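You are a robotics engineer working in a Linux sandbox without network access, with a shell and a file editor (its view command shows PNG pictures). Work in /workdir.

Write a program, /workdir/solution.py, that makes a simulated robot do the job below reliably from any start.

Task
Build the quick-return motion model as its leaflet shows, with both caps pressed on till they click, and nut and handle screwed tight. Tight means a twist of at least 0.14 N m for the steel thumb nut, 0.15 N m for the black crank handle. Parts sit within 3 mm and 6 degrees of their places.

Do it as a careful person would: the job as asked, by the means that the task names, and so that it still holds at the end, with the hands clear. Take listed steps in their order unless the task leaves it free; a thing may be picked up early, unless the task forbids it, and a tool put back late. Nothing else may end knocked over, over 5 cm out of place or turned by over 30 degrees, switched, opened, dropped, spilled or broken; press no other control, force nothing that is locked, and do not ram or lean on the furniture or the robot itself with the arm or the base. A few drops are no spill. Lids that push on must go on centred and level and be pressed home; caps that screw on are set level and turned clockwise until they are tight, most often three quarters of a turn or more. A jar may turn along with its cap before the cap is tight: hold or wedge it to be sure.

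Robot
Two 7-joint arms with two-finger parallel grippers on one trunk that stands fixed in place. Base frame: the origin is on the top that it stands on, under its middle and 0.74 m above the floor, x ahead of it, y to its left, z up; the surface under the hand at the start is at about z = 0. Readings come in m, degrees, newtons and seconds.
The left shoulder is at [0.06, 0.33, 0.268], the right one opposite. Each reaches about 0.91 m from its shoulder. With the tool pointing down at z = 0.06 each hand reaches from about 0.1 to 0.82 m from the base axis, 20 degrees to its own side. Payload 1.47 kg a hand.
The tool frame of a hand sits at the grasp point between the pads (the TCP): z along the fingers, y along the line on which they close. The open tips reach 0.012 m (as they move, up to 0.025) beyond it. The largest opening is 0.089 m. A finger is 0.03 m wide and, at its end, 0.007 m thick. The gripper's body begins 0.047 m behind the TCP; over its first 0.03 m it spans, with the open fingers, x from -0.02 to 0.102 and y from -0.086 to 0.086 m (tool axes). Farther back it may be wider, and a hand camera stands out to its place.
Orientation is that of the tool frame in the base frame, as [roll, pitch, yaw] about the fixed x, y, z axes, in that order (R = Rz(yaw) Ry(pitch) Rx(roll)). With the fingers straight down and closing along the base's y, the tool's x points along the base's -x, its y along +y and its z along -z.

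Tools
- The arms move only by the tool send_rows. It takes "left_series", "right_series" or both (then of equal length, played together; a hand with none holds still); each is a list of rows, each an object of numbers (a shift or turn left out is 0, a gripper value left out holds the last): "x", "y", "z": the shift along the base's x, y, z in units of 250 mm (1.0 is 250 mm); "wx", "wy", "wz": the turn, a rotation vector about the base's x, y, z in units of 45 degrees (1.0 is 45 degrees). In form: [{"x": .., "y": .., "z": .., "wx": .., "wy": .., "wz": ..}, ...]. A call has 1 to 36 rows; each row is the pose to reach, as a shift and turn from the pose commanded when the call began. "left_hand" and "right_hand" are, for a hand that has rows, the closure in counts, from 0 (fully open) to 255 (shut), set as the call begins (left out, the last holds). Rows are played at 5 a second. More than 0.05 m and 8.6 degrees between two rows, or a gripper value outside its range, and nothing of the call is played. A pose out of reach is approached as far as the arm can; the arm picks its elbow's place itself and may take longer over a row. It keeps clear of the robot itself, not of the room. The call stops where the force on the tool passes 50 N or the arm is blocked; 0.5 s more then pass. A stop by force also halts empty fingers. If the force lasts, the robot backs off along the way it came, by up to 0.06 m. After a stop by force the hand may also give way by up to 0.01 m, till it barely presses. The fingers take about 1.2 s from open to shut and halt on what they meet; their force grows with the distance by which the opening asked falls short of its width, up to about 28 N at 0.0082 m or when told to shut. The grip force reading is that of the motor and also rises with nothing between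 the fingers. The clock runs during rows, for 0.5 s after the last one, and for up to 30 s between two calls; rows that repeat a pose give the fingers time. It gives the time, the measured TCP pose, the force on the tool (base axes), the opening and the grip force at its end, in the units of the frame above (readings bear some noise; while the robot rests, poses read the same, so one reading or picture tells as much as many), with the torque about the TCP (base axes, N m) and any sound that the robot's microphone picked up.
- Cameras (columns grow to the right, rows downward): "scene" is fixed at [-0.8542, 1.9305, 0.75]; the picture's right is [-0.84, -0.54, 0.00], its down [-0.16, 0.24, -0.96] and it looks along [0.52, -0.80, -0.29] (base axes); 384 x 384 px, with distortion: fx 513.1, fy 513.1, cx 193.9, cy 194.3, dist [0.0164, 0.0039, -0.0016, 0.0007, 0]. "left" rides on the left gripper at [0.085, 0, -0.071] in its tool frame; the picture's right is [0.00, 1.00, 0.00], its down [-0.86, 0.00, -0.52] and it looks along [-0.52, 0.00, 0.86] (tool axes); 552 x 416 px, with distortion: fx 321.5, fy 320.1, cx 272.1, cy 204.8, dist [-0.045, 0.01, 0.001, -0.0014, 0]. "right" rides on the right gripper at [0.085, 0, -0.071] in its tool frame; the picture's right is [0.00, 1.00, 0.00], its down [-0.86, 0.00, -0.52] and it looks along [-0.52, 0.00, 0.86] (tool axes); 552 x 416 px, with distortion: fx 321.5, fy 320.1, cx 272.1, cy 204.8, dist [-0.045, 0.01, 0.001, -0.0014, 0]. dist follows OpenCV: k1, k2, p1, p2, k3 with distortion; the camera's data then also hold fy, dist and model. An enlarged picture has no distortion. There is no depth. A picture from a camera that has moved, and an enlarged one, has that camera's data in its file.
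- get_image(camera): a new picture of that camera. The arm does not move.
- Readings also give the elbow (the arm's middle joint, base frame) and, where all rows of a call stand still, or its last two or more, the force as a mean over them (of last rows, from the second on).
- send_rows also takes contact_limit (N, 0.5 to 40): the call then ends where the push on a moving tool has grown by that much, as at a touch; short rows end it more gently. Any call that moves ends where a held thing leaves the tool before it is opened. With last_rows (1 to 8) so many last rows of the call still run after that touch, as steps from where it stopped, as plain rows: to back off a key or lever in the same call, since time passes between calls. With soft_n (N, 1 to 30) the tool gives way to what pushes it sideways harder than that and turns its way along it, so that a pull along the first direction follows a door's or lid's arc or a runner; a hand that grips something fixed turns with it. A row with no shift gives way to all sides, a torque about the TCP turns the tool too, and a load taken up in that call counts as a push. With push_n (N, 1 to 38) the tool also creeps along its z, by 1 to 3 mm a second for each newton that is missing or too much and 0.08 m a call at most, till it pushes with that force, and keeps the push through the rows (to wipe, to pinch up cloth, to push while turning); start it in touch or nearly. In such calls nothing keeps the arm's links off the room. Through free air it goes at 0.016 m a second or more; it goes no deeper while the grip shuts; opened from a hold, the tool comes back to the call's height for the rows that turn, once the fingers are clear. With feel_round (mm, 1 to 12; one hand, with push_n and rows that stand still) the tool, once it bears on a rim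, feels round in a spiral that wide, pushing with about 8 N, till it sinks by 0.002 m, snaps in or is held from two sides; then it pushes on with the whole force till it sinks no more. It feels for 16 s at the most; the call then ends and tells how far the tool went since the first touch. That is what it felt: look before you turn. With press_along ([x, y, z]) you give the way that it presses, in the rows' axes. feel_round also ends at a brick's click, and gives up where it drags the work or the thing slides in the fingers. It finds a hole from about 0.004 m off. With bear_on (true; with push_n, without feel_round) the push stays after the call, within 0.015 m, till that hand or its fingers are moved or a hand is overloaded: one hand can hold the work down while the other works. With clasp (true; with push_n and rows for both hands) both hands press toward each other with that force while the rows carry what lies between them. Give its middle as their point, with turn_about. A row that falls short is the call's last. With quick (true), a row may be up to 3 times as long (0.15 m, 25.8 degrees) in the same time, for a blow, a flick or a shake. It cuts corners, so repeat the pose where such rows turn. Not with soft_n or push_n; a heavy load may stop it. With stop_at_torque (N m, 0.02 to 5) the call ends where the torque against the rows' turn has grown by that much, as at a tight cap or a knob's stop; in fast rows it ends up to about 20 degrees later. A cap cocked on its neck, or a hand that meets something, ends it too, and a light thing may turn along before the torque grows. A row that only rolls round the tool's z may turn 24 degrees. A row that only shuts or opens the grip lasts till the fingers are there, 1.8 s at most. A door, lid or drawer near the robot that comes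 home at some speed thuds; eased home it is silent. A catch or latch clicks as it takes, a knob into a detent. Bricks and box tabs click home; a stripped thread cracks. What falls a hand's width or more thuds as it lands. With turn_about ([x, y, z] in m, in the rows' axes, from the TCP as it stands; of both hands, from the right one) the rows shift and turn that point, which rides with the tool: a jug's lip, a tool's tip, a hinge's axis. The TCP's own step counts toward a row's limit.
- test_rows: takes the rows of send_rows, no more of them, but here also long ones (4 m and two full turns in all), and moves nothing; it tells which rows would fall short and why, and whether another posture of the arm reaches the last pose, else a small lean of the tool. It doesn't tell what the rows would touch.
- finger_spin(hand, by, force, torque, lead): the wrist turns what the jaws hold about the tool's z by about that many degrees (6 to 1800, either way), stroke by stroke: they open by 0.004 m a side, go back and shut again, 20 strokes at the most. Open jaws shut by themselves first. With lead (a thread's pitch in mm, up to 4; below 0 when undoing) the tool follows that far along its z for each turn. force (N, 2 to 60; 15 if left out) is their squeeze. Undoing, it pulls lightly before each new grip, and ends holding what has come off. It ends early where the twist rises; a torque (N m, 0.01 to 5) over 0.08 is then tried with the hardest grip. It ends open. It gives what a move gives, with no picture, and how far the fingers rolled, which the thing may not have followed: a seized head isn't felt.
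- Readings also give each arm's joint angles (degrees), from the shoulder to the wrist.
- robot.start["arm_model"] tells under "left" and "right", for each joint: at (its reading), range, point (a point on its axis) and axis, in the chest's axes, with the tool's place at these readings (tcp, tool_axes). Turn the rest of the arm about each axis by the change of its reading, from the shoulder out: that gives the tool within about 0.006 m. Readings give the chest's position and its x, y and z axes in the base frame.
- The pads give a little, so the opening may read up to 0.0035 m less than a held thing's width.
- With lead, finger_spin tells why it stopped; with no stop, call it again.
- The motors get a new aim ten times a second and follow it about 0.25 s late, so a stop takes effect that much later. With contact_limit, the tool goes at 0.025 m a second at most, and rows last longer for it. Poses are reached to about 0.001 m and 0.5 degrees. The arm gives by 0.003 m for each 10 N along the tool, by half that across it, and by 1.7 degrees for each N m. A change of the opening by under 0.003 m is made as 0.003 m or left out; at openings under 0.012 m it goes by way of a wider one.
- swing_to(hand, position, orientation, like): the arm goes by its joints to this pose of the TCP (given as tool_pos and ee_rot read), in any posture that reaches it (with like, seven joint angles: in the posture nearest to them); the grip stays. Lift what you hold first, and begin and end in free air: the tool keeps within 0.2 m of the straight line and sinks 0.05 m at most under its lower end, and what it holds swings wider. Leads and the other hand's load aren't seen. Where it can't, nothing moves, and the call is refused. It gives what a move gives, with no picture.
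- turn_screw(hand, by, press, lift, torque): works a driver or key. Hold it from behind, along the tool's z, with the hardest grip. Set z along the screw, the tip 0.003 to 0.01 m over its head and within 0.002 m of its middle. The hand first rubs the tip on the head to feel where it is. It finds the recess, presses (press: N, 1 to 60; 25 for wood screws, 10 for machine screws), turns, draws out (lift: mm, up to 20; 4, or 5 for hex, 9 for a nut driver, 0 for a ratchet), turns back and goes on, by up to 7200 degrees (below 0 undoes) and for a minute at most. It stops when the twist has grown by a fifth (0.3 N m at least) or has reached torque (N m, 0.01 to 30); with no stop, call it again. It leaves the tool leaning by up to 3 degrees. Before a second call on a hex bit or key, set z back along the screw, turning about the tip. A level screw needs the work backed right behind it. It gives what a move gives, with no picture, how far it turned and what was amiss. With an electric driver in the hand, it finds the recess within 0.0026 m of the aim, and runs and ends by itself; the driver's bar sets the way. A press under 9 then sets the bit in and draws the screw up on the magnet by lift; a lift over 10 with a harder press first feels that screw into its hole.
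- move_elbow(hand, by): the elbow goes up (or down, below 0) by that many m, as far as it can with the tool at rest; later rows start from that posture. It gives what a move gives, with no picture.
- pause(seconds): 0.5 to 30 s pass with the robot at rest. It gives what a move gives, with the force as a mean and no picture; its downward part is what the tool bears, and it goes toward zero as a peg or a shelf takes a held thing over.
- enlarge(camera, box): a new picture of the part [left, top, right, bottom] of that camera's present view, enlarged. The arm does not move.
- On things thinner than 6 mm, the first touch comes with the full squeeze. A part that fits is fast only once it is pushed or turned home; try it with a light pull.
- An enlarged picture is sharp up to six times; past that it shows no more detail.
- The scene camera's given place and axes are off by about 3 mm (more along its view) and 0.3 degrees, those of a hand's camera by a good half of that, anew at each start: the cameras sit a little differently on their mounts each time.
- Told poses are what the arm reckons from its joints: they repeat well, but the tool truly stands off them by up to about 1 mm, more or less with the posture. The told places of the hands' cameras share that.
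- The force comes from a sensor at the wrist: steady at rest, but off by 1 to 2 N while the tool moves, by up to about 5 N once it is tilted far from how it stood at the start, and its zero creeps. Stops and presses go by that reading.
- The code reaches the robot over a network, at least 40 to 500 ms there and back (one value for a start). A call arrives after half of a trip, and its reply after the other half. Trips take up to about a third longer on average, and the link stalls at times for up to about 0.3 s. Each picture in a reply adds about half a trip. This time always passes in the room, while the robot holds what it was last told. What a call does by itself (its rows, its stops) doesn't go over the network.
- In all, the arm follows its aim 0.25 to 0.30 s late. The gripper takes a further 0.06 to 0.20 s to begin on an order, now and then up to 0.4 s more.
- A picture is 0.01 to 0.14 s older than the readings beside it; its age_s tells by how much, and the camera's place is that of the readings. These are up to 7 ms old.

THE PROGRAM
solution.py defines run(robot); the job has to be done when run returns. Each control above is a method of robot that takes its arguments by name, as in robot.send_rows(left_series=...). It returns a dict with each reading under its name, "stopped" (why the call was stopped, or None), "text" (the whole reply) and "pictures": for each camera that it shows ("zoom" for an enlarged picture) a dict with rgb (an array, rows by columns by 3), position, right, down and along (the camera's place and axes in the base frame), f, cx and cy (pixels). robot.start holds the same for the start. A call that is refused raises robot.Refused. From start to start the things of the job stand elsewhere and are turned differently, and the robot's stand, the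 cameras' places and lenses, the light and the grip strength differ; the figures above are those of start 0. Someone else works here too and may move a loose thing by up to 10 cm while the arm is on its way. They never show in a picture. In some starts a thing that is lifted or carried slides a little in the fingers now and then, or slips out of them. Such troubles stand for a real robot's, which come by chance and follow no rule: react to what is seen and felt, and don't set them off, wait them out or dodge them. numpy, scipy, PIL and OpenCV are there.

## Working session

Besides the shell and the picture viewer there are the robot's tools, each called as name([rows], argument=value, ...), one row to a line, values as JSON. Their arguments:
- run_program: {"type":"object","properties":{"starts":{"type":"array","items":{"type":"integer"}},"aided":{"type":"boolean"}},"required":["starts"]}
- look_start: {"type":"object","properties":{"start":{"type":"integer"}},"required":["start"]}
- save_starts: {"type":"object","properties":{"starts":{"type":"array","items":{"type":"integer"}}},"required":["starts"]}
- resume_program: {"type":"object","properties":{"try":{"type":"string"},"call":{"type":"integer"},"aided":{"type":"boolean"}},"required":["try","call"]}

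Start 0 reads:
time: 0.0
left_tool_pos: [0.3657, 0.2839, 0.3502]
left_ee_rot: [180.0, 0.0, -180.0]
left_contact_force: [0.0, 0.0, 0.0]
left_moment: [0.0, 0.0, 0.0]
left_gripper_width: 0.0888
left_finger_force: 0.0
left_joint angles: [62.5, -43.6, -34.6, 125.2, -23.1, 92.7, -145.2]
left_elbow: [0.008, 0.4948, 0.5101]
right_tool_pos: [0.3804, -0.0923, 0.3424]
right_ee_rot: [-180.0, 0.0, -180.0]
right_contact_force: [0.0, 0.0, 0.0]
right_moment: [0.0, 0.0, 0.0]
right_gripper_width: 0.0888
right_finger_force: 0.1
right_joint angles: [46.4, -15.6, -8.4, 114.1, -2.3, 81.3, -141.4]
right_elbow: [0.0461, -0.3559, 0.5641]
chest position: [0.0, 0.0001, 0.268]
chest axes: [[1.0, 0.0, 0.0], [0.0, 1.0, 0.0], [0.0, 0.0, 1.0]]
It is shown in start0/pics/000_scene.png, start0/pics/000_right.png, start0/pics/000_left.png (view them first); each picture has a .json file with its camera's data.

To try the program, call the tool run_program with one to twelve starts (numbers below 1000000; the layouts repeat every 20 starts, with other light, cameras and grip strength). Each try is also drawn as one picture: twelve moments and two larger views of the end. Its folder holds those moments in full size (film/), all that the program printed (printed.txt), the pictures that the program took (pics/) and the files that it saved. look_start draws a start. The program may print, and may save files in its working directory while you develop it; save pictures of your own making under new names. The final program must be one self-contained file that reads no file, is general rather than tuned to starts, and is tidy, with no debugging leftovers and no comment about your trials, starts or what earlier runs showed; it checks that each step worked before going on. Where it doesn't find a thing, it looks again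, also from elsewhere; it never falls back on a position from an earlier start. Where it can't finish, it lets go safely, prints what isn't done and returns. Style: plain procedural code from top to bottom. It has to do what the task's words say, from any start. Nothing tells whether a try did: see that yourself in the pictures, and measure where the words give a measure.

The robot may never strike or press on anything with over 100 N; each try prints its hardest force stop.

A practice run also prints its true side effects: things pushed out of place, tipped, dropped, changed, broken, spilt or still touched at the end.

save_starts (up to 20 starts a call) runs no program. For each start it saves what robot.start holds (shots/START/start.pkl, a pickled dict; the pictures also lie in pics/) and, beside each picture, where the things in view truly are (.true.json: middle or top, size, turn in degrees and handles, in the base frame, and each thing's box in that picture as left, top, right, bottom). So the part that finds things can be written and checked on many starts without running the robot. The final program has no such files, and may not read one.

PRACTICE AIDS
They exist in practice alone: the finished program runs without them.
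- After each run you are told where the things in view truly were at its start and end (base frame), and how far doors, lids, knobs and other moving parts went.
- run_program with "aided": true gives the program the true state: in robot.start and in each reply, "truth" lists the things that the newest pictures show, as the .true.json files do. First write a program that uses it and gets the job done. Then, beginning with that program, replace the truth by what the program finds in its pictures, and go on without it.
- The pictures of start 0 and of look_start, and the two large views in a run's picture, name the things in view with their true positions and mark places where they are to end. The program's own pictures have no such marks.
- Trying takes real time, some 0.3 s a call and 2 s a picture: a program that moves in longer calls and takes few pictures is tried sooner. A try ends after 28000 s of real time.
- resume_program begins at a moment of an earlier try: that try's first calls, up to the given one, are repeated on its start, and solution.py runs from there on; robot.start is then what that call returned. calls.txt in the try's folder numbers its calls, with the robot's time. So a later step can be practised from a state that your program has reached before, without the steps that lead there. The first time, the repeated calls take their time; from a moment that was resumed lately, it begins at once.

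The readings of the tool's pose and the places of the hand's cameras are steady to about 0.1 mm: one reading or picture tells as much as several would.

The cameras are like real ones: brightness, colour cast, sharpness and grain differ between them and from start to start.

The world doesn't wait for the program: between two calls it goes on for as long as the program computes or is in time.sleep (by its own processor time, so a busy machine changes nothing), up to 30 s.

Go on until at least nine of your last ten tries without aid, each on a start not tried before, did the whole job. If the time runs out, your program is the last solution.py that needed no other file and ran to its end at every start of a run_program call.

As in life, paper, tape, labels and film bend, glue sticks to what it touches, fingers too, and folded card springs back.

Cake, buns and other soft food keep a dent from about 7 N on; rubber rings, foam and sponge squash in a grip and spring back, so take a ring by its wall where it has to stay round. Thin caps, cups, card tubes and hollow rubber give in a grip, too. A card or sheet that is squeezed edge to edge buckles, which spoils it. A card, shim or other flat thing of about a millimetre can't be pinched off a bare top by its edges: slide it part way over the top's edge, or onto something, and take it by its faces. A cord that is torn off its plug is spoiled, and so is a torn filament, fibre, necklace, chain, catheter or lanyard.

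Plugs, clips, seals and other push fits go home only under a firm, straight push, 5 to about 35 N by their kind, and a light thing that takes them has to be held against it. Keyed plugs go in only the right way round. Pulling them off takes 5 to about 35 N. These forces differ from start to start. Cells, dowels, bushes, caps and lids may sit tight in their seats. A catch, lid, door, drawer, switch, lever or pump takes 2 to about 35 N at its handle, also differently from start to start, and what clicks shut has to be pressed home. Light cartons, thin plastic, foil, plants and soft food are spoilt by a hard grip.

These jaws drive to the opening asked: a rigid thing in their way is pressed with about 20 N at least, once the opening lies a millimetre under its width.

```bash
cd /workdir; ls -laR . | head -50; cat start0/pics/*.json; nproc; free -g; python3 -c "import cv2, scipy, numpy; print(cv2.__version__, scipy.__version__, numpy.__version__)"
```

```text
.:
total 16
drwxr-xr-x  4 agent agent 4096 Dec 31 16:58 .
drwxr-xr-x 22 root  root  4096 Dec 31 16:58 ..
drwxr-xr-x  2 agent agent 4096 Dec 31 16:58 pics
drwxr-xr-x  3 agent agent 4096 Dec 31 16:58 start0

./pics:
total 8
drwxr-xr-x 2 agent agent 4096 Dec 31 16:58 .
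drwxr-xr-x 4 agent agent 4096 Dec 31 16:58 ..

./start0:
total 12
drwxr-xr-x 3 agent agent 4096 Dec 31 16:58 .
drwxr-xr-x 4 agent agent 4096 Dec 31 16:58 ..
drwxr-xr-x 2 agent agent 4096 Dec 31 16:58 pics

./start0/pics:
total 900
drwxr-xr-x 2 agent agent   4096 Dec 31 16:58 .
drwxr-xr-x 3 agent agent   4096 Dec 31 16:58 ..
-rw-r--r-- 1 agent agent    270 Jan  1  1970 000_left.json
-rw-r--r-- 1 agent agent 319597 Jan  1  1970 000_left.png
-rw-r--r-- 1 agent agent    270 Jan  1  1970 000_right.json
-rw-r--r-- 1 agent agent 340261 Jan  1  1970 000_right.png
-rw-r--r-- 1 agent agent    276 Jan  1  1970 000_scene.json
-rw-r--r-- 1 agent agent 230146 Jan  1  1970 000_scene.png
{"position": [0.2801, 0.2843, 0.4206], "right": [-0.0011, 1.0, -0.0001], "down": [0.8561, 0.001, 0.5168], "along": [0.5168, 0.0005, -0.8561], "f": 321.5, "cx": 272.1, "cy": 204.8, "fy": 320.1, "dist": [-0.045, 0.01, 0.001, -0.0014, 0], "model": "radial", "age_s": 0.026}{"position": [0.2954, -0.092, 0.4128], "right": [-0.0002, 1.0, -0.0002], "down": [0.8559, 0.0003, 0.517], "along": [0.517, -0.0001, -0.8559], "f": 321.5, "cx": 272.1, "cy": 204.8, "fy": 320.1, "dist": [-0.045, 0.01, 0.001, -0.0014, 0], "model": "radial", "age_s": 0.037}{"position": [-0.8542, 1.9305, 0.75], "right": [-0.8408, -0.5414, 0.0], "down": [-0.1575, 0.2446, -0.9568], "along": [0.5179, -0.8044, -0.2909], "f": 513.1, "cx": 193.9, "cy": 194.3, "fy": 513.1, "dist": [0.0164, 0.0039, -0.0016, 0.0007, 0], "model": "radial", "age_s": 0.031}2
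               total        used        free      shared  buff/cache   available
Mem:               3           0           3           0           0           3
Swap:              0           0           0
4.12.0 1.16.1 2.3.5
```

View /workdir/start0/pics/000_scene.png

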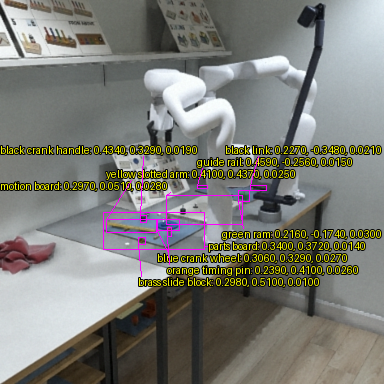

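View /workdir/start0/pics/000_right.png

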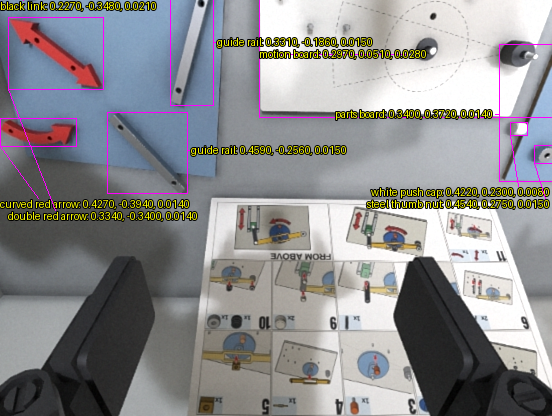

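View /workdir/start0/pics/000_left.png

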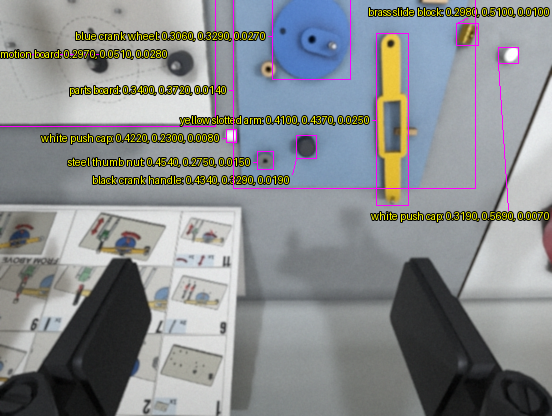

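save_starts(starts=[0,1,2,3,4,5,6,7,8,9,10,11,12,13,14,15,16,17,18,19])

```text
shots/0: start.pkl, pics/000_scene.true.json, pics/000_right.true.json, pics/000_left.true.json
shots/1: start.pkl, pics/000_scene.true.json, pics/000_right.true.json, pics/000_left.true.json
shots/2: start.pkl, pics/000_scene.true.json, pics/000_right.true.json, pics/000_left.true.json
shots/3: start.pkl, pics/000_scene.true.json, pics/000_right.true.json, pics/000_left.true.json
shots/4: start.pkl, pics/000_scene.true.json, pics/000_right.true.json, pics/000_left.true.json
shots/5: start.pkl, pics/000_scene.true.json, pics/000_right.true.json, pics/000_left.true.json
shots/6: start.pkl, pics/000_scene.true.json, pics/000_right.true.json, pics/000_left.true.json
shots/7: start.pkl, pics/000_scene.true.json, pics/000_right.true.json, pics/000_left.true.json
shots/8: start.pkl, pics/000_scene.true.json, pics/000_right.true.json, pics/000_left.true.json
shots/9: start.pkl, pics/000_scene.true.json, pics/000_right.true.json, pics/000_left.true.json
shots/10: start.pkl, pics/000_scene.true.json, pics/000_right.true.json, pics/000_left.true.json
shots/11: start.pkl, pics/000_scene.true.json, pics/000_right.true.json, pics/000_left.true.json
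shots/12: start.pkl, pics/000_scene.true.json, pics/000_right.true.json, pics/000_left.true.json
shots/13: start.pkl, pics/000_scene.true.json, pics/000_right.true.json, pics/000_left.true.json
shots/14: start.pkl, pics/000_scene.true.json, pics/000_right.true.json, pics/000_left.true.json
shots/15: start.pkl, pics/000_scene.true.json, pics/000_right.true.json, pics/000_left.true.json
shots/16: start.pkl, pics/000_scene.true.json, pics/000_right.true.json, pics/000_left.true.json
shots/17: start.pkl, pics/000_scene.true.json, pics/000_right.true.json, pics/000_left.true.json
shots/18: start.pkl, pics/000_scene.true.json, pics/000_right.true.json, pics/000_left.true.json
shots/19: start.pkl, pics/000_scene.true.json, pics/000_right.true.json, pics/000_left.true.json
```

look_start(start=1)

```text
time: 0.0
left_tool_pos: [0.56, 0.33, 0.2585]
left_ee_rot: [-179.9, 0.0, -180.0]
left_contact_force: [0.0, 0.0, 0.0]
left_moment: [0.0, 0.0, 0.0]
left_gripper_width: 0.0889
left_finger_force: 0.1
left_joint angles: [106.9, -35.9, -88.4, 104.0, -36.5, 79.5, -153.5]
left_elbow: [0.1601, 0.478, 0.5058]
right_tool_pos: [0.3838, -0.0782, 0.328]
right_ee_rot: [-179.9, -0.2, 179.8]
right_contact_force: [0.0, 0.0, 0.0]
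right_moment: [0.0, 0.0, 0.0]
right_gripper_width: 0.0889
right_finger_force: 0.0
right_joint angles: [43.5, -13.3, -4.9, 114.4, -1.1, 79.1, -140.9]
right_elbow: [0.051, -0.3451, 0.5648]
chest position: [-0.0, -0.0001, 0.268]
chest axes: [[1.0, 0.0, 0.0], [0.0, 1.0, 0.0], [0.0, 0.0, 1.0]]
pictures: runs/002_start1/pics/000_scene.png, runs/002_start1/pics/000_right.png, runs/002_start1/pics/000_left.png
```

```bash
cd /workdir; ls -R shots/0 runs; cat shots/0/pics/*.true.json; python3 -c "
import pickle
s=pickle.load(open('shots/0/start.pkl','rb'))
for k,v in s.items():
    if k!='pictures': print(k, v)
print({k:{kk:(vv if kk!='rgb' else vv.shape) for kk,vv in v.items()} for k,v in s['pictures'].items()})
"
```

```text
runs:
002_start1

runs/002_start1:
pics

runs/002_start1/pics:
000_left.json
000_left.png
000_right.json
000_right.png
000_scene.json
000_scene.png

shots/0:
pics
start.pkl

shots/0/pics:
000_left.json
000_left.png
000_left.true.json
000_right.json
000_right.png
000_right.true.json
000_scene.json
000_scene.png
000_scene.true.json
{"time_s": 0.0, "things": [{"name": "motion board", "centre": [0.297, 0.051, 0.028], "size": [0.316, 0.212, 0.056], "yaw": -91.0, "tilt": 0, "foot_top_z": [0.0, 0.056], "box": [-16, -13, 215, 126]}, {"name": "blue crank wheel", "centre": [0.306, 0.329, 0.027], "size": [0.088, 0.088, 0.038], "yaw": -14.0, "tilt": 0, "foot_top_z": [0.008, 0.046], "box": [272, -6, 350, 79]}, {"name": "orange timing pin", "centre": [0.239, 0.41, 0.026], "size": [0.016, 0.016, 0.035], "yaw": 116.0, "tilt": 0, "foot_top_z": [0.008, 0.043]}, {"name": "yellow slotted arm", "centre": [0.41, 0.437, 0.025], "size": [0.225, 0.035, 0.023], "yaw": 11.0, "tilt": 21, "foot_top_z": [0.008, 0.042], "box": [376, 33, 408, 205]}, {"name": "brass slide block", "centre":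 [0.298, 0.51, 0.01], "size": [0.02, 0.02, 0.01], "yaw": 171.0, "tilt": 38, "foot_top_z": [-0.001, 0.02], "box": [456, 23, 478, 45]}, {"name": "guide rail", "centre": [0.331, -0.186, 0.015], "size": [0.012, 0.128, 0.014], "yaw": -112.0, "tilt": 0, "foot_top_z": [0.008, 0.022]}, {"name": "guide rail", "centre": [0.459, -0.256, 0.015], "size": [0.012, 0.128, 0.014], "yaw": 125.0, "tilt": 0, "foot_top_z": [0.008, 0.022]}, {"name": "green ram", "centre": [0.216, -0.174, 0.03], "size": [0.026, 0.044, 0.044], "yaw": -95.0, "tilt": 0, "foot_top_z": [0.008, 0.052]}, {"name": "black link", "centre": [0.227, -0.348, 0.021], "size": [0.093, 0.018, 0.006], "yaw": -7.0, "tilt": 0, "foot_top_z": [0.018, 0.024]}, {"name": "curved red arrow", "centre": [0.427, -0.394, 0.014], "size": [0.094, 0.033, 0.012], "yaw": 91.0, "tilt": 0, "foot_top_z": [0.008, 0.02]}, {"name": "double red arrow", "centre": [0.334, -0.34, 0.014], "size": [0.028, 0.108, 0.012], "yaw": -43.0, "tilt": 0, "foot_top_z": [0.008, 0.02]}, {"name": "white push cap", "centre": [0.422, 0.23, 0.008], "size": [0.016, 0.016, 0.013], "yaw": -5.0, "tilt": 86, "foot_top_z": [-0.003, 0.019], "box": [226, 129, 236, 142]}, {"name": "white push cap", "centre": [0.319, 0.569, 0.007], "size": [0.016, 0.016, 0.013], "yaw": -173.0, "tilt": 0, "foot_top_z": [0.0, 0.013], "box": [498, 47, 518, 63]}, {"name": "steel thumb nut", "centre": [0.454, 0.275, 0.015], "size": [0.022, 0.022, 0.013], "yaw": 52.0, "tilt": 0, "foot_top_z": [0.008, 0.021], "box": [257, 151, 273, 169]}, {"name": "black crank handle", "centre": [0.434, 0.329, 0.019], "size": [0.026, 0.026, 0.022], "yaw": -110.0, "tilt": 0, "foot_top_z": [0.008, 0.03], "box": [296, 135, 316, 158]}, {"name": "parts board", "centre": [0.34, 0.372, 0.014], "size": [0.26, 0.32, 0.027], "yaw":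 -91.0, "tilt": 0, "foot_top_z": [0.0, 0.027], "box": [233, -13, 475, 188]}]}{"time_s": 0.0, "things": [{"name": "motion board", "centre": [0.297, 0.051, 0.028], "size": [0.316, 0.212, 0.056], "yaw": -91.0, "tilt": 0, "foot_top_z": [0.0, 0.056], "box": [259, -13, 557, 117]}, {"name": "blue crank wheel", "centre": [0.306, 0.329, 0.027], "size": [0.088, 0.088, 0.038], "yaw": -14.0, "tilt": 0, "foot_top_z": [0.008, 0.046]}, {"name": "orange timing pin", "centre": [0.239, 0.41, 0.026], "size": [0.016, 0.016, 0.035], "yaw": 116.0, "tilt": 0, "foot_top_z": [0.008, 0.043]}, {"name": "yellow slotted arm", "centre": [0.41, 0.437, 0.025], "size": [0.225, 0.035, 0.023], "yaw": 11.0, "tilt": 21, "foot_top_z": [0.008, 0.042]}, {"name": "brass slide block", "centre": [0.298, 0.51, 0.01], "size": [0.02, 0.02, 0.01], "yaw": 171.0, "tilt": 38, "foot_top_z": [-0.001, 0.02]}, {"name": "guide rail", "centre": [0.331, -0.186, 0.015], "size": [0.012, 0.128, 0.014], "yaw": -112.0, "tilt": 0, "foot_top_z": [0.008, 0.022], "box": [170, -13, 213, 105]}, {"name": "guide rail", "centre": [0.459, -0.256, 0.015], "size": [0.012, 0.128, 0.014], "yaw": 125.0, "tilt": 0, "foot_top_z": [0.008, 0.022], "box": [107, 112, 187, 193]}, {"name": "green ram", "centre": [0.216, -0.174, 0.03], "size": [0.026, 0.044, 0.044], "yaw": -95.0, "tilt": 0, "foot_top_z": [0.008, 0.052]}, {"name": "black link", "centre": [0.227, -0.348, 0.021], "size": [0.093, 0.018, 0.006], "yaw": -7.0, "tilt": 0, "foot_top_z": [0.018, 0.024], "box": [17, -10, 29, -7]}, {"name": "curved red arrow", "centre": [0.427, -0.394, 0.014], "size": [0.094, 0.033, 0.012], "yaw": 91.0, "tilt": 0, "foot_top_z": [0.008, 0.02], "box": [0, 118, 76, 146]}, {"name": "double red arrow", "centre": [0.334, -0.34, 0.014], "size": [0.028, 0.108, 0.012], "yaw":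 -43.0, "tilt": 0, "foot_top_z": [0.008, 0.02], "box": [8, 17, 103, 89]}, {"name": "white push cap", "centre": [0.422, 0.23, 0.008], "size": [0.016, 0.016, 0.013], "yaw": -5.0, "tilt": 86, "foot_top_z": [-0.003, 0.019], "box": [510, 122, 527, 135]}, {"name": "white push cap", "centre": [0.319, 0.569, 0.007], "size": [0.016, 0.016, 0.013], "yaw": -173.0, "tilt": 0, "foot_top_z": [0.0, 0.013]}, {"name": "steel thumb nut", "centre": [0.454, 0.275, 0.015], "size": [0.022, 0.022, 0.013], "yaw": 52.0, "tilt": 0, "foot_top_z": [0.008, 0.021], "box": [534, 145, 556, 163]}, {"name": "black crank handle", "centre": [0.434, 0.329, 0.019], "size": [0.026, 0.026, 0.022], "yaw": -110.0, "tilt": 0, "foot_top_z": [0.008, 0.03]}, {"name": "parts board", "centre": [0.34, 0.372, 0.014], "size": [0.26, 0.32, 0.027], "yaw": -91.0, "tilt": 0, "foot_top_z": [0.0, 0.027], "box": [499, 44, 558, 181]}]}{"time_s": 0.0, "things": [{"name": "motion board", "centre": [0.297, 0.051, 0.028], "size": [0.316, 0.212, 0.056], "yaw": -91.0, "tilt": 0, "foot_top_z": [0.0, 0.056], "box": [166, 195, 242, 224]}, {"name": "blue crank wheel", "centre": [0.306, 0.329, 0.027], "size": [0.088, 0.088, 0.038], "yaw": -14.0, "tilt": 0, "foot_top_z": [0.008, 0.046], "box": [157, 219, 179, 230]}, {"name": "orange timing pin", "centre": [0.239, 0.41, 0.026], "size": [0.016, 0.016, 0.035], "yaw": 116.0, "tilt": 0, "foot_top_z": [0.008, 0.043], "box": [167, 227, 171, 236]}, {"name": "yellow slotted arm", "centre": [0.41, 0.437, 0.025], "size": [0.225, 0.035, 0.023], "yaw": 11.0, "tilt": 21, "foot_top_z": [0.008, 0.042], "box": [106, 219, 156, 232]}, {"name": "brass slide block", "centre": [0.298, 0.51, 0.01], "size": [0.02, 0.02, 0.01], "yaw": 171.0, "tilt": 38, "foot_top_z": [-0.001, 0.02], "box": [138, 237, 145, 244]}, {"name":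 "guide rail", "centre": [0.331, -0.186, 0.015], "size": [0.012, 0.128, 0.014], "yaw": -112.0, "tilt": 0, "foot_top_z": [0.008, 0.022]}, {"name": "guide rail", "centre": [0.459, -0.256, 0.015], "size": [0.012, 0.128, 0.014], "yaw": 125.0, "tilt": 0, "foot_top_z": [0.008, 0.022], "box": [197, 185, 207, 188]}, {"name": "green ram", "centre": [0.216, -0.174, 0.03], "size": [0.026, 0.044, 0.044], "yaw": -95.0, "tilt": 0, "foot_top_z": [0.008, 0.052], "box": [238, 190, 249, 201]}, {"name": "black link", "centre": [0.227, -0.348, 0.021], "size": [0.093, 0.018, 0.006], "yaw": -7.0, "tilt": 0, "foot_top_z": [0.018, 0.024], "box": [250, 185, 266, 190]}, {"name": "curved red arrow", "centre": [0.427, -0.394, 0.014], "size": [0.094, 0.033, 0.012], "yaw": 91.0, "tilt": 0, "foot_top_z": [0.008, 0.02]}, {"name": "double red arrow", "centre": [0.334, -0.34, 0.014], "size": [0.028, 0.108, 0.012], "yaw": -43.0, "tilt": 0, "foot_top_z": [0.008, 0.02]}, {"name": "white push cap", "centre": [0.422, 0.23, 0.008], "size": [0.016, 0.016, 0.013], "yaw": -5.0, "tilt": 86, "foot_top_z": [-0.003, 0.019]}, {"name": "white push cap", "centre": [0.319, 0.569, 0.007], "size": [0.016, 0.016, 0.013], "yaw": -173.0, "tilt": 0, "foot_top_z": [0.0, 0.013]}, {"name": "steel thumb nut", "centre": [0.454, 0.275, 0.015], "size": [0.022, 0.022, 0.013], "yaw": 52.0, "tilt": 0, "foot_top_z": [0.008, 0.021]}, {"name": "black crank handle", "centre": [0.434, 0.329, 0.019], "size": [0.026, 0.026, 0.022], "yaw": -110.0, "tilt": 0, "foot_top_z": [0.008, 0.03], "box": [140, 215, 146, 222]}, {"name": "parts board", "centre": [0.34, 0.372, 0.014], "size": [0.26, 0.32, 0.027], "yaw": -91.0, "tilt": 0, "foot_top_z": [0.0, 0.027], "box": [103, 212, 204, 249]}]}stopped None
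text time: 0.0
left_tool_pos: [0.3657, 0.2839, 0.3502]
left_ee_rot: [180.0, 0.0, -180.0]
left_contact_force: [0.0, 0.0, 0.0]
left_moment: [0.0, 0.0, 0.0]
left_gripper_width: 0.0888
left_finger_force: 0.0
left_joint angles: [62.5, -43.6, -34.6, 125.2, -23.1, 92.7, -145.2]
left_elbow: [0.008, 0.4948, 0.5101]
right_tool_pos: [0.3804, -0.0923, 0.3424]
right_ee_rot: [-180.0, 0.0, -180.0]
right_contact_force: [0.0, 0.0, 0.0]
right_moment: [0.0, 0.0, 0.0]
right_gripper_width: 0.0888
right_finger_force: 0.1
right_joint angles: [46.4, -15.6, -8.4, 114.1, -2.3, 81.3, -141.4]
right_elbow: [0.0461, -0.3559, 0.5641]
chest position: [0.0, 0.0001, 0.268]
chest axes: [[1.0, 0.0, 0.0], [0.0, 1.0, 0.0], [0.0, 0.0, 1.0]]
time 0.0
left_tool_pos [0.3657, 0.2839, 0.3502]
left_ee_rot [180.0, 0.0, -180.0]
left_contact_force [0.0, 0.0, 0.0]
left_moment [0.0, 0.0, 0.0]
left_gripper_width 0.0888
left_finger_force 0.0
left_joint angles [62.5, -43.6, -34.6, 125.2, -23.1, 92.7, -145.2]
left_elbow [0.008, 0.4948, 0.5101]
right_tool_pos [0.3804, -0.0923, 0.3424]
right_ee_rot [-180.0, 0.0, -180.0]
right_contact_force [0.0, 0.0, 0.0]
right_moment [0.0, 0.0, 0.0]
right_gripper_width 0.0888
right_finger_force 0.1
right_joint angles [46.4, -15.6, -8.4, 114.1, -2.3, 81.3, -141.4]
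right_elbow [0.0461, -0.3559, 0.5641]
chest position [0.0, 0.0001, 0.268]
chest axes [[1.0, 0.0, 0.0], [0.0, 1.0, 0.0], [0.0, 0.0, 1.0]]
arm_model {'left': {'at': [62.49, -43.62, -34.64, 125.21, -23.14, 92.69, -145.18], 'range': [[-175.0, 175.0], [-116.0, 118.0], [-175.0, 175.0], [-3.0, 181.0], [-175.0, 175.0], [-95.0, 178.0], [-175.0, 175.0]], 'point': [[0.06, 0.33, 0.0], [0.06, 0.33, 0.0], [-0.0334, 0.5093, 0.2121], [0.0075, 0.4953, 0.2419], [0.3032, 0.327, 0.329], [0.3032, 0.327, 0.329], [0.3656, 0.2837, 0.232]], 'axis': [[0.0, 0.0, -1.0], [0.887, 0.4619, 0.0], [0.3186, -0.6119, -0.7239], [0.5397, 0.7449, -0.3921], [-0.8204, 0.5699, -0.0464], [0.5705, 0.8213, 0.0005], [0.0001, -0.0007, 1.0]], 'slides': [False, False, False, False, False, False, False], 'tcp': [0.3656, 0.2838, 0.0822], 'tool_axes': [[-1.0, -0.0006, 0.0001], [-0.0006, 1.0, 0.0007], [-0.0001, 0.0007, -1.0]]}, 'right': {'at': [46.4, -15.62, -8.41, 114.11, -2.27, 81.34, -141.35], 'range': [[-175.0, 175.0], [-116.0, 118.0], [-175.0, 175.0], [-3.0, 181.0], [-175.0, 175.0], [-95.0, 178.0], [-175.0, 175.0]], 'point': [[0.06, -0.33, 0.0], [0.06, -0.33, 0.0], [0.0056, -0.3871, 0.2822], [0.0457, -0.3562, 0.2962], [0.3212, -0.1399, 0.3213], [0.3212, -0.1399, 0.3213], [0.3805, -0.0924, 0.2243]], 'axis': [[0.0, 0.0, 1.0], [-0.7241, 0.6897, 0.0], [-0.1857, -0.1949, 0.9631], [-0.6192, 0.7842, 0.0394], [0.7722, 0.6173, -0.1503], [-0.6244, 0.7811, 0.0002], [0.0001, 0.0004, -1.0]], 'slides': [False, False, False, False, False, False, False], 'tcp': [0.3806, -0.0924, 0.0745], 'tool_axes': [[-1.0, 0.0002, -0.0001], [0.0002, 1.0, 0.0004], [0.0001, 0.0004, -1.0]]}}
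{'scene': {'position': array([-0.8542,  1.9305,  0.75  ]), 'right': array([-0.8408, -0.5414,  0.    ]), 'down': array([-0.1575,  0.2446, -0.9568]), 'along': array([ 0.5179, -0.8044, -0.2909]), 'f': 513.1, 'cx': 193.9, 'cy': 194.3, 'fy': 513.1, 'dist': array([ 0.0164,  0.0039, -0.0016,  0.0007,  0.    ]), 'model': 'radial', 'age_s': 0.031, 'rgb': (384, 384, 3)}, 'right': {'position': array([ 0.2954, -0.092 ,  0.4128]), 'right': array([-2.e-04,  1.e+00, -2.e-04]), 'down': array([8.559e-01, 3.000e-04, 5.170e-01]), 'along': array([ 5.170e-01, -1.000e-04, -8.559e-01]), 'f': 321.5, 'cx': 272.1, 'cy': 204.8, 'fy': 320.1, 'dist': array([-0.045 ,  0.01  ,  0.001 , -0.0014,  0.    ]), 'model': 'radial', 'age_s': 0.037, 'rgb': (416, 552, 3)}, 'left': {'position': array([0.2801, 0.2843, 0.4206]), 'right': array([-1.1e-03,  1.0e+00, -1.0e-04]), 'down': array([0.8561, 0.001 , 0.5168]), 'along': array([ 5.168e-01,  5.000e-04, -8.561e-01]), 'f': 321.5, 'cx': 272.1, 'cy': 204.8, 'fy': 320.1, 'dist': array([-0.045 ,  0.01  ,  0.001 , -0.0014,  0.    ]), 'model': 'radial', 'age_s': 0.026, 'rgb': (416, 552, 3)}}
```

View /workdir/runs/002_start1/pics/000_scene.png

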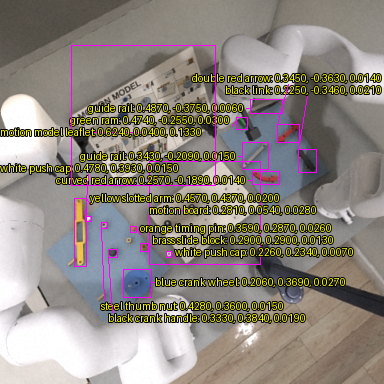

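View /workdir/runs/002_start1/pics/000_right.png

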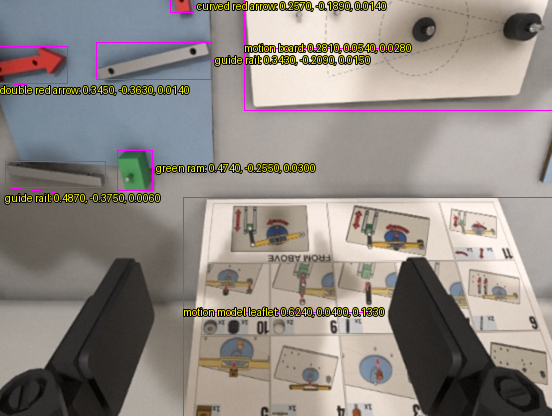

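View /workdir/runs/002_start1/pics/000_left.png

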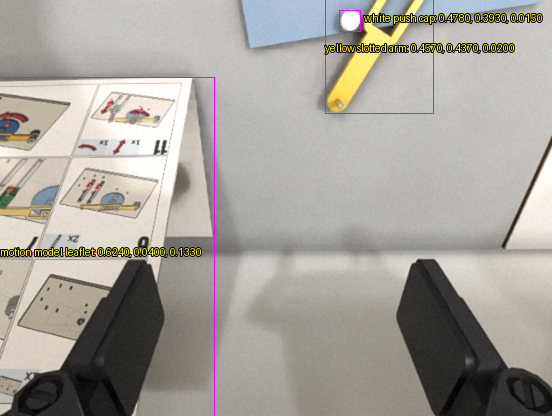

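```bash
cd /workdir; cat > tab.py <<'E'
import json,pickle,collections
T=collections.defaultdict(list)
for s in range(20):
    seen={}
    for c in ['scene','left','right']:
        d=json.load(open(f'shots/{s}/pics/000_{c}.true.json'))
        for t in d['things']:
            seen[(t['name'],tuple(t['centre']))]=t
    for t in seen.values(): T[t['name']].append((s,t))
for n,l in T.items():
    print(n, l[0][1]['size'], [k for k in l[0][1] if k not in ('name','centre','size','yaw','tilt','foot_top_z','box')])
    print('   '+' | '.join(f"{s}:{t['centre'][0]*1000:.0f},{t['centre'][1]*1000:.0f},{t['centre'][2]*1000:.0f} y{t['yaw']:.0f}"+(f" T{t['tilt']}" if t['tilt'] else '') for s,t in l))
for s in range(20):
    st=pickle.load(open(f'shots/{s}/start.pkl','rb'))
    print(s, st['left_tool_pos'], st['right_tool_pos'], st['chest position'], st['pictures']['scene']['position'], st['pictures']['left']['f'], st['pictures']['left']['rgb'].shape, st['pictures']['right']['f'])
E
python3 tab.py
```

```text
motion board [0.316, 0.212, 0.056] []
   0:297,51,28 y-91 | 1:281,54,28 y-87 | 2:263,-13,28 y-178 | 3:292,62,28 y171 | 4:323,-36,28 y-88 | 5:271,-44,28 y-89 | 6:326,-194,28 y-94 | 7:322,-41,28 y-173 | 8:254,-35,28 y-178 | 9:311,-190,28 y-90 | 10:246,-111,28 y0 | 11:302,-85,28 y-92 | 12:321,157,28 y-90 | 13:316,-43,28 y-87 | 14:311,-40,28 y-90 | 15:279,-100,28 y-90 | 16:285,-88,28 y-85 | 17:293,-136,28 y-91 | 18:325,-67,28 y3 | 19:287,-146,28 y-92
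blue crank wheel [0.088, 0.088, 0.038] []
   0:306,329,27 y-14 | 1:206,369,27 y-8 | 2:264,263,27 y-90 | 3:247,284,27 y-176 | 4:190,212,26 y-122 T10 | 5:282,282,27 y-91 | 6:185,75,26 y-57 T9 | 7:187,228,27 y158 | 8:291,273,27 y97 | 9:191,96,27 y121 T10 | 10:228,209,27 y-38 | 11:243,171,27 y-85 | 12:187,447,27 y-133 | 13:187,204,26 y-21 T9 | 14:188,192,26 y39 T9 | 15:247,252,27 y112 | 16:264,163,27 y-90 | 17:188,158,27 y-98 | 18:187,235,27 y-95 | 19:194,136,27 y46
orange timing pin [0.016, 0.016, 0.035] []
   0:239,410,26 y116 | 1:359,287,26 y-138 | 2:296,418,26 y128 | 3:324,248,26 y38 | 4:414,269,26 y-156 | 5:513,258,26 y-29 | 6:525,114,18 y64 | 7:454,215,26 y-177 | 8:278,196,26 y25 | 9:404,33,26 y38 | 10:349,282,26 y86 | 11:458,182,26 y171 | 12:257,535,26 y159 | 13:481,272,26 y-107 | 14:386,227,26 y20 | 15:489,318,26 y-77 | 17:378,43,18 y-12 T180 | 18:290,148,26 y163 | 19:363,63,26 y147
yellow slotted arm [0.225, 0.035, 0.023] []
   0:410,437,25 y11 T21 | 1:457,437,20 y-28 | 2:363,408,20 y86 | 3:278,448,25 y-146 T21 | 4:317,374,26 y36 T6 | 5:269,392,25 y13 T21 | 6:491,215,23 y-16 T7 | 7:240,428,20 y-1 | 8:356,363,30 y0 | 9:380,188,20 y-71 | 10:514,269,22 y-3 T5 | 11:247,285,20 y16 | 12:219,587,25 y176 T9 | 13:250,309,20 y174 | 14:315,365,27 y22 T4 | 15:400,393,20 y-3 | 16:434,255,20 y27 | 17:307,348,20 y-14 | 18:252,342,25 y174 T21 | 19:321,322,20 y108 T5
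brass slide block [0.02, 0.02, 0.01] []
   0:298,510,10 y171 T38 | 1:290,290,13 y-7 | 2:273,182,5 y-178 | 3:343,401,13 y75 | 4:458,178,13 y-11 | 5:194,253,11 y-42 T33 | 6:296,137,13 y161 | 7:403,172,13 y-77 | 8:459,415,9 y-155 T34 | 9:406,-4,13 y-75 | 10:528,216,10 y-85 T90 | 11:500,252,10 y-131 T90 | 12:482,467,13 y153 | 13:401,360,13 y-69 | 14:305,187,13 y-130 | 15:461,248,13 y-139 | 16:499,165,13 y-62 | 17:247,262,13 y48 | 18:363,220,13 y31 | 19:352,119,13 y1
guide rail [0.012, 0.128, 0.014] []
   0:331,-186,15 y-112 | 0:459,-256,15 y125 | 1:343,-209,15 y11 | 1:487,-375,6 y-93 T90 | 2:256,-270,15 y-97 | 2:397,-187,15 y61 | 3:282,-153,15 y-102 | 3:424,-373,15 y-65 | 4:488,-456,15 y-6 | 4:266,-401,15 y-91 | 5:330,-290,15 y157 | 5:318,-395,15 y-94 | 6:291,-449,15 y-94 | 6:351,-482,15 y87 | 7:355,-493,13 y111 T13 | 7:284,-303,15 y-90 | 8:268,-254,15 y-91 | 8:187,-341,15 y-33 | 9:387,-641,14 y162 T7 | 9:356,-401,15 y63 | 10:213,-388,15 y63 | 10:495,-481,15 y-89 | 11:230,-327,15 y-81 | 11:207,-434,15 y-39 | 12:192,-172,15 y-2 | 12:338,-325,13 y-114 T11 | 13:284,-255,15 y-90 | 13:353,-469,15 y-85 | 14:174,-296,6 y-138 T90 | 14:318,-230,15 y92 | 15:239,-396,15 y79 | 15:396,-364,15 y4 | 16:284,-305,15 y-90 | 16:504,-461,15 y-51 | 17:213,-402,15 y-61 | 17:331,-474,15 y126 | 18:239,-281,15 y-80 | 18:525,-405,7 y-2 | 19:487,-555,15 y177 | 19:312,-381,15 y90
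green ram [0.026, 0.044, 0.044] []
   0:216,-174,30 y-95 | 1:474,-255,30 y-89 | 2:373,-398,30 y44 | 3:263,-273,30 y166 | 4:297,-238,30 y-21 | 5:437,-481,30 y-71 | 6:226,-501,30 y-170 | 8:472,-475,30 y32 | 9:298,-629,30 y136 | 10:204,-451,30 y-90 | 11:406,-263,16 y117 T81 | 12:393,-237,30 y-50 | 13:247,-313,30 y-13 | 14:405,-306,30 y179 | 15:342,-360,30 y82 | 16:368,-422,30 y141 | 17:377,-372,30 y139 | 18:435,-441,30 y6 | 19:297,-425,30 y-109
black link [0.093, 0.018, 0.006] []
   0:227,-348,21 y-7 | 1:225,-346,21 y-4 | 2:256,-382,21 y5 | 3:230,-324,21 y-12 | 4:253,-434,21 y-2 | 5:235,-437,21 y-1 | 6:266,-626,21 y-4 | 7:271,-433,21 y0 | 8:251,-432,21 y-1 | 9:271,-583,21 y0 | 10:271,-533,21 y0 | 11:233,-526,21 y5 | 12:263,-265,21 y3 | 13:271,-433,21 y0 | 14:271,-433,21 y0 | 15:265,-486,21 y1 | 16:271,-483,21 y0 | 17:229,-549,21 y-8 | 18:259,-459,21 y10 | 19:271,-533,21 y0
curved red arrow [0.094, 0.033, 0.012] []
   0:427,-394,14 y91 | 1:257,-189,14 y-135 | 2:417,-279,14 y33 | 3:443,-238,14 y-176 | 4:379,-351,14 y100 | 5:208,-269,14 y-153 | 6:470,-541,14 y92 | 7:413,-355,14 y-128 | 8:438,-272,14 y-133 | 9:408,-507,14 y39 | 10:512,-399,14 y-15 | 11:322,-409,14 y55 | 12:287,-178,14 y-54 | 13:355,-343,14 y-134 | 14:512,-357,14 y-71 | 15:355,-544,12 y-160 T16 | 16:507,-366,14 y29 | 17:462,-444,14 y-4 | 18:369,-245,14 y144 | 19:473,-430,14 y43
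double red arrow [0.028, 0.108, 0.012] []
   0:334,-340,14 y-43 | 1:345,-363,14 y-173 | 2:475,-396,14 y-150 | 3:260,-392,12 y-106 T22 | 4:305,-496,12 y-108 T16 | 5:491,-351,12 y-148 T12 | 6:187,-627,13 y176 T33 | 7:519,-454,13 y-12 T22 | 8:362,-399,14 y-91 | 9:497,-588,14 y13 | 10:369,-403,14 y-96 | 11:416,-522,14 y21 | 12:238,-73,14 y94 | 13:512,-325,14 y-8 | 14:392,-422,14 y140 | 15:477,-437,14 y62 | 16:355,-541,13 y177 T8 | 17:411,-589,14 y-6 | 18:356,-412,14 y-172 | 19:194,-444,14 y159 T19
white push cap [0.016, 0.016, 0.013] []
   0:422,230,8 y-5 T86 | 0:319,569,7 y-173 | 1:226,234,7 y-50 T180 | 1:478,393,15 y177 | 2:332,470,8 y2 T90 | 2:478,198,15 y-150 | 3:438,514,10 y-150 T38 | 3:409,343,15 y-107 | 4:495,168,15 y-124 | 4:286,167,15 y116 | 5:541,316,7 y-179 T180 | 5:287,152,7 y6 | 6:237,165,15 y71 | 6:321,187,15 y-130 | 7:461,395,15 y174 | 7:303,270,15 y-31 | 8:505,334,15 y-172 | 8:167,206,7 y-71 T180 | 9:497,54,15 y-131 | 9:475,206,15 y60 | 10:186,97,7 y-67 | 10:346,227,15 y114 | 11:349,186,15 y68 | 11:240,256,15 y58 | 12:467,580,15 y-134 | 12:443,436,15 y-25 | 13:420,181,15 y-107 | 13:255,309,15 y-102 | 14:322,288,15 y93 | 14:339,248,15 y111 | 15:459,173,15 y-93 | 16:479,112,15 y-47 | 16:404,197,15 y94 | 17:284,97,15 y119 | 17:479,275,15 y19 | 18:256,114,7 y19 T180 | 18:289,227,15 y36 | 19:409,150,15 y109 | 19:302,174,15 y92
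steel thumb nut [0.022, 0.022, 0.013] []
   0:454,275,15 y52 | 1:428,360,15 y112 | 2:226,356,15 y-150 | 3:524,307,10 y76 T42 | 4:347,228,15 y163 | 5:375,277,15 y91 | 6:394,82,15 y-173 | 7:399,333,15 y-64 | 8:236,162,15 y-43 | 9:383,69,15 y15 | 10:366,121,15 y-101 | 11:238,362,15 y-121 | 12:403,568,15 y125 | 13:525,305,9 y-6 T19 | 14:523,341,10 y-103 T46 | 15:337,274,15 y-15 | 17:428,75,15 y4 | 18:513,241,7 y-113 | 19:456,118,15 y107
black crank handle [0.026, 0.026, 0.022] []
   0:434,329,19 y-110 | 1:333,384,19 y106 | 2:476,406,19 y-73 | 3:528,459,15 y109 T22 | 4:467,352,19 y-49 | 5:467,359,19 y-98 | 6:352,2,19 y14 | 7:474,346,19 y-71 | 8:453,278,19 y-33 | 9:515,151,19 y178 | 10:295,106,19 y-46 | 11:344,384,15 y-176 T22 | 12:372,475,19 y164 | 13:409,274,19 y-52 | 14:460,135,15 y71 T25 | 15:405,176,19 y168 | 16:441,366,15 y137 T24 | 17:277,138,19 y-170 | 18:432,353,19 y81 | 19:436,251,19 y-61
parts board [0.26, 0.32, 0.027] []
   0:340,372,14 y-91 | 2:356,325,14 y-90 | 5:321,-360,9 y-91 | 6:356,125,14 y-90 | 7:356,-355,9 y-90 | 8:356,275,14 y-90 | 9:356,125,14 y-90 | 10:356,175,14 y-90 | 14:356,275,14 y-90 | 15:349,273,14 y-93 | 16:356,225,14 y-90 | 16:356,-405,9 y-90 | 18:328,-367,9 y-80 | 19:356,-455,9 y-90
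motion model leaflet [0.42, 0.193, 0.265] []
   1:624,40,133 y-90 | 3:626,60,133 y-90 | 4:630,-38,133 y-90 | 7:622,19,133 y-93 | 11:610,-136,133 y-85 | 12:629,204,133 y-90 | 13:626,-40,133 y-90 | 15:626,-90,133 y-90 | 16:626,-90,133 y-90 | 17:628,-74,133 y-91
0 [0.3657, 0.2839, 0.3502] [0.3804, -0.0923, 0.3424] [0.0, 0.0001, 0.268] [-0.8542  1.9305  0.75  ] 321.5 (416, 552, 3) 321.5
1 [0.56, 0.33, 0.2585] [0.3838, -0.0782, 0.328] [-0.0, -0.0001, 0.268] [0.0673 0.2487 1.1331] 321.5 (416, 552, 3) 321.5
2 [0.4086, 0.2181, 0.3097] [0.369, -0.1315, 0.3508] [-0.0, -0.0001, 0.268] [-0.0442  0.8277  0.7397] 321.5 (416, 552, 3) 321.5
3 [0.416, 0.2028, 0.3073] [0.3701, -0.1296, 0.3202] [-0.0001, -0.0001, 0.268] [0.0388 0.8244 0.7319] 321.5 (416, 552, 3) 321.5
4 [0.4815, 0.097, 0.2859] [0.4266, -0.2747, 0.2938] [0.0002, 0.0, 0.268] [0.0285 0.9251 0.3722] 321.5 (416, 552, 3) 321.5
5 [0.3768, 0.1077, 0.2945] [0.3897, -0.2498, 0.3014] [-0.0001, -0.0, 0.2679] [-0.19   -0.0129  1.438 ] 321.5 (416, 552, 3) 321.5
6 [0.3901, 0.0313, 0.2845] [0.1028, -0.7283, 0.2684] [-0.0, -0.0002, 0.2678] [-0.1434  0.2286  0.9376] 321.5 (416, 552, 3) 321.5
7 [0.3745, 0.1157, 0.3031] [0.4162, -0.2017, 0.2708] [-0.0001, 0.0, 0.2679] [-0.0073  0.8586  0.5881] 321.5 (416, 552, 3) 321.5
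8 [0.4255, 0.1813, 0.2511] [0.3917, -0.2461, 0.2977] [0.0, 0.0, 0.2681] [0.0285 0.8799 0.5307] 321.5 (416, 552, 3) 321.5
9 [0.3897, 0.0381, 0.282] [0.3909, -0.321, 0.2872] [0.0002, 0.0, 0.2679] [-0.1411  0.3058  0.9149] 321.5 (416, 552, 3) 321.5
10 [0.3817, 0.0879, 0.3131] [0.3801, -0.3148, 0.3148] [-0.0001, 0.0, 0.2682] [0.0969 0.7236 0.5729] 321.5 (416, 552, 3) 321.5
11 [0.459, 0.0598, 0.243] [0.4698, -0.458, 0.3234] [-0.0001, 0.0001, 0.268] [ 0.0134 -0.05    1.166 ] 321.5 (416, 552, 3) 321.5
12 [0.349, 0.4166, 0.3346] [0.4628, 0.0052, 0.2995] [-0.0001, -0.0, 0.268] [-0.2572  0.3043  1.4204] 321.5 (416, 552, 3) 321.5
13 [0.4482, 0.1156, 0.2708] [0.5495, -0.3307, 0.2707] [0.0002, 0.0, 0.2681] [ 0.0972 -0.3707  1.0424] 321.5 (416, 552, 3) 321.5
14 [0.4431, 0.1331, 0.2676] [0.4097, -0.2151, 0.3212] [-0.0001, 0.0001, 0.2678] [-0.1964 -0.1459  1.3727] 321.5 (416, 552, 3) 321.5
15 [0.4494, 0.108, 0.2671] [0.2987, -0.6517, 0.3056] [-0.0001, -0.0001, 0.268] [-0.1045 -0.0074  0.7822] 321.5 (416, 552, 3) 321.5
16 [0.4572, 0.0708, 0.2595] [0.3607, -0.29, 0.3438] [0.0001, -0.0001, 0.2682] [-0.0938 -0.0098  0.7919] 321.5 (416, 552, 3) 321.5
17 [0.4567, 0.0723, 0.242] [0.2736, -0.6688, 0.2678] [-0.0001, -0.0, 0.2679] [0.0413 0.1728 1.1161] 321.5 (416, 552, 3) 321.5
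18 [0.3674, 0.135, 0.3427] [0.4008, -0.231, 0.277] [0.0001, -0.0001, 0.268] [-0.1455 -0.1796  1.4367] 321.5 (416, 552, 3) 321.5
19 [0.4628, 0.0153, 0.2985] [0.4149, -0.3353, 0.2757] [0.0, 0.0, 0.268] [-0.2166 -0.076   1.4868] 321.5 (416, 552, 3) 321.5
```

```bash
cd /workdir; mkdir -p v; cat > mont.py <<'E'
import pickle,cv2,numpy as np
ims=[]
for s in range(20):
    st=pickle.load(open(f'shots/{s}/start.pkl','rb'))
    im=st['pictures']['scene']['rgb'][:,:,::-1].copy()
    cv2.putText(im,str(s),(5,20),0,0.7,(0,0,255),2)
    ims.append(im)
cv2.imwrite('v/scenes.png',np.vstack([np.hstack(ims[i*5:i*5+5]) for i in range(4)]))
E
python3 mont.py
```

```text
(no output)
```

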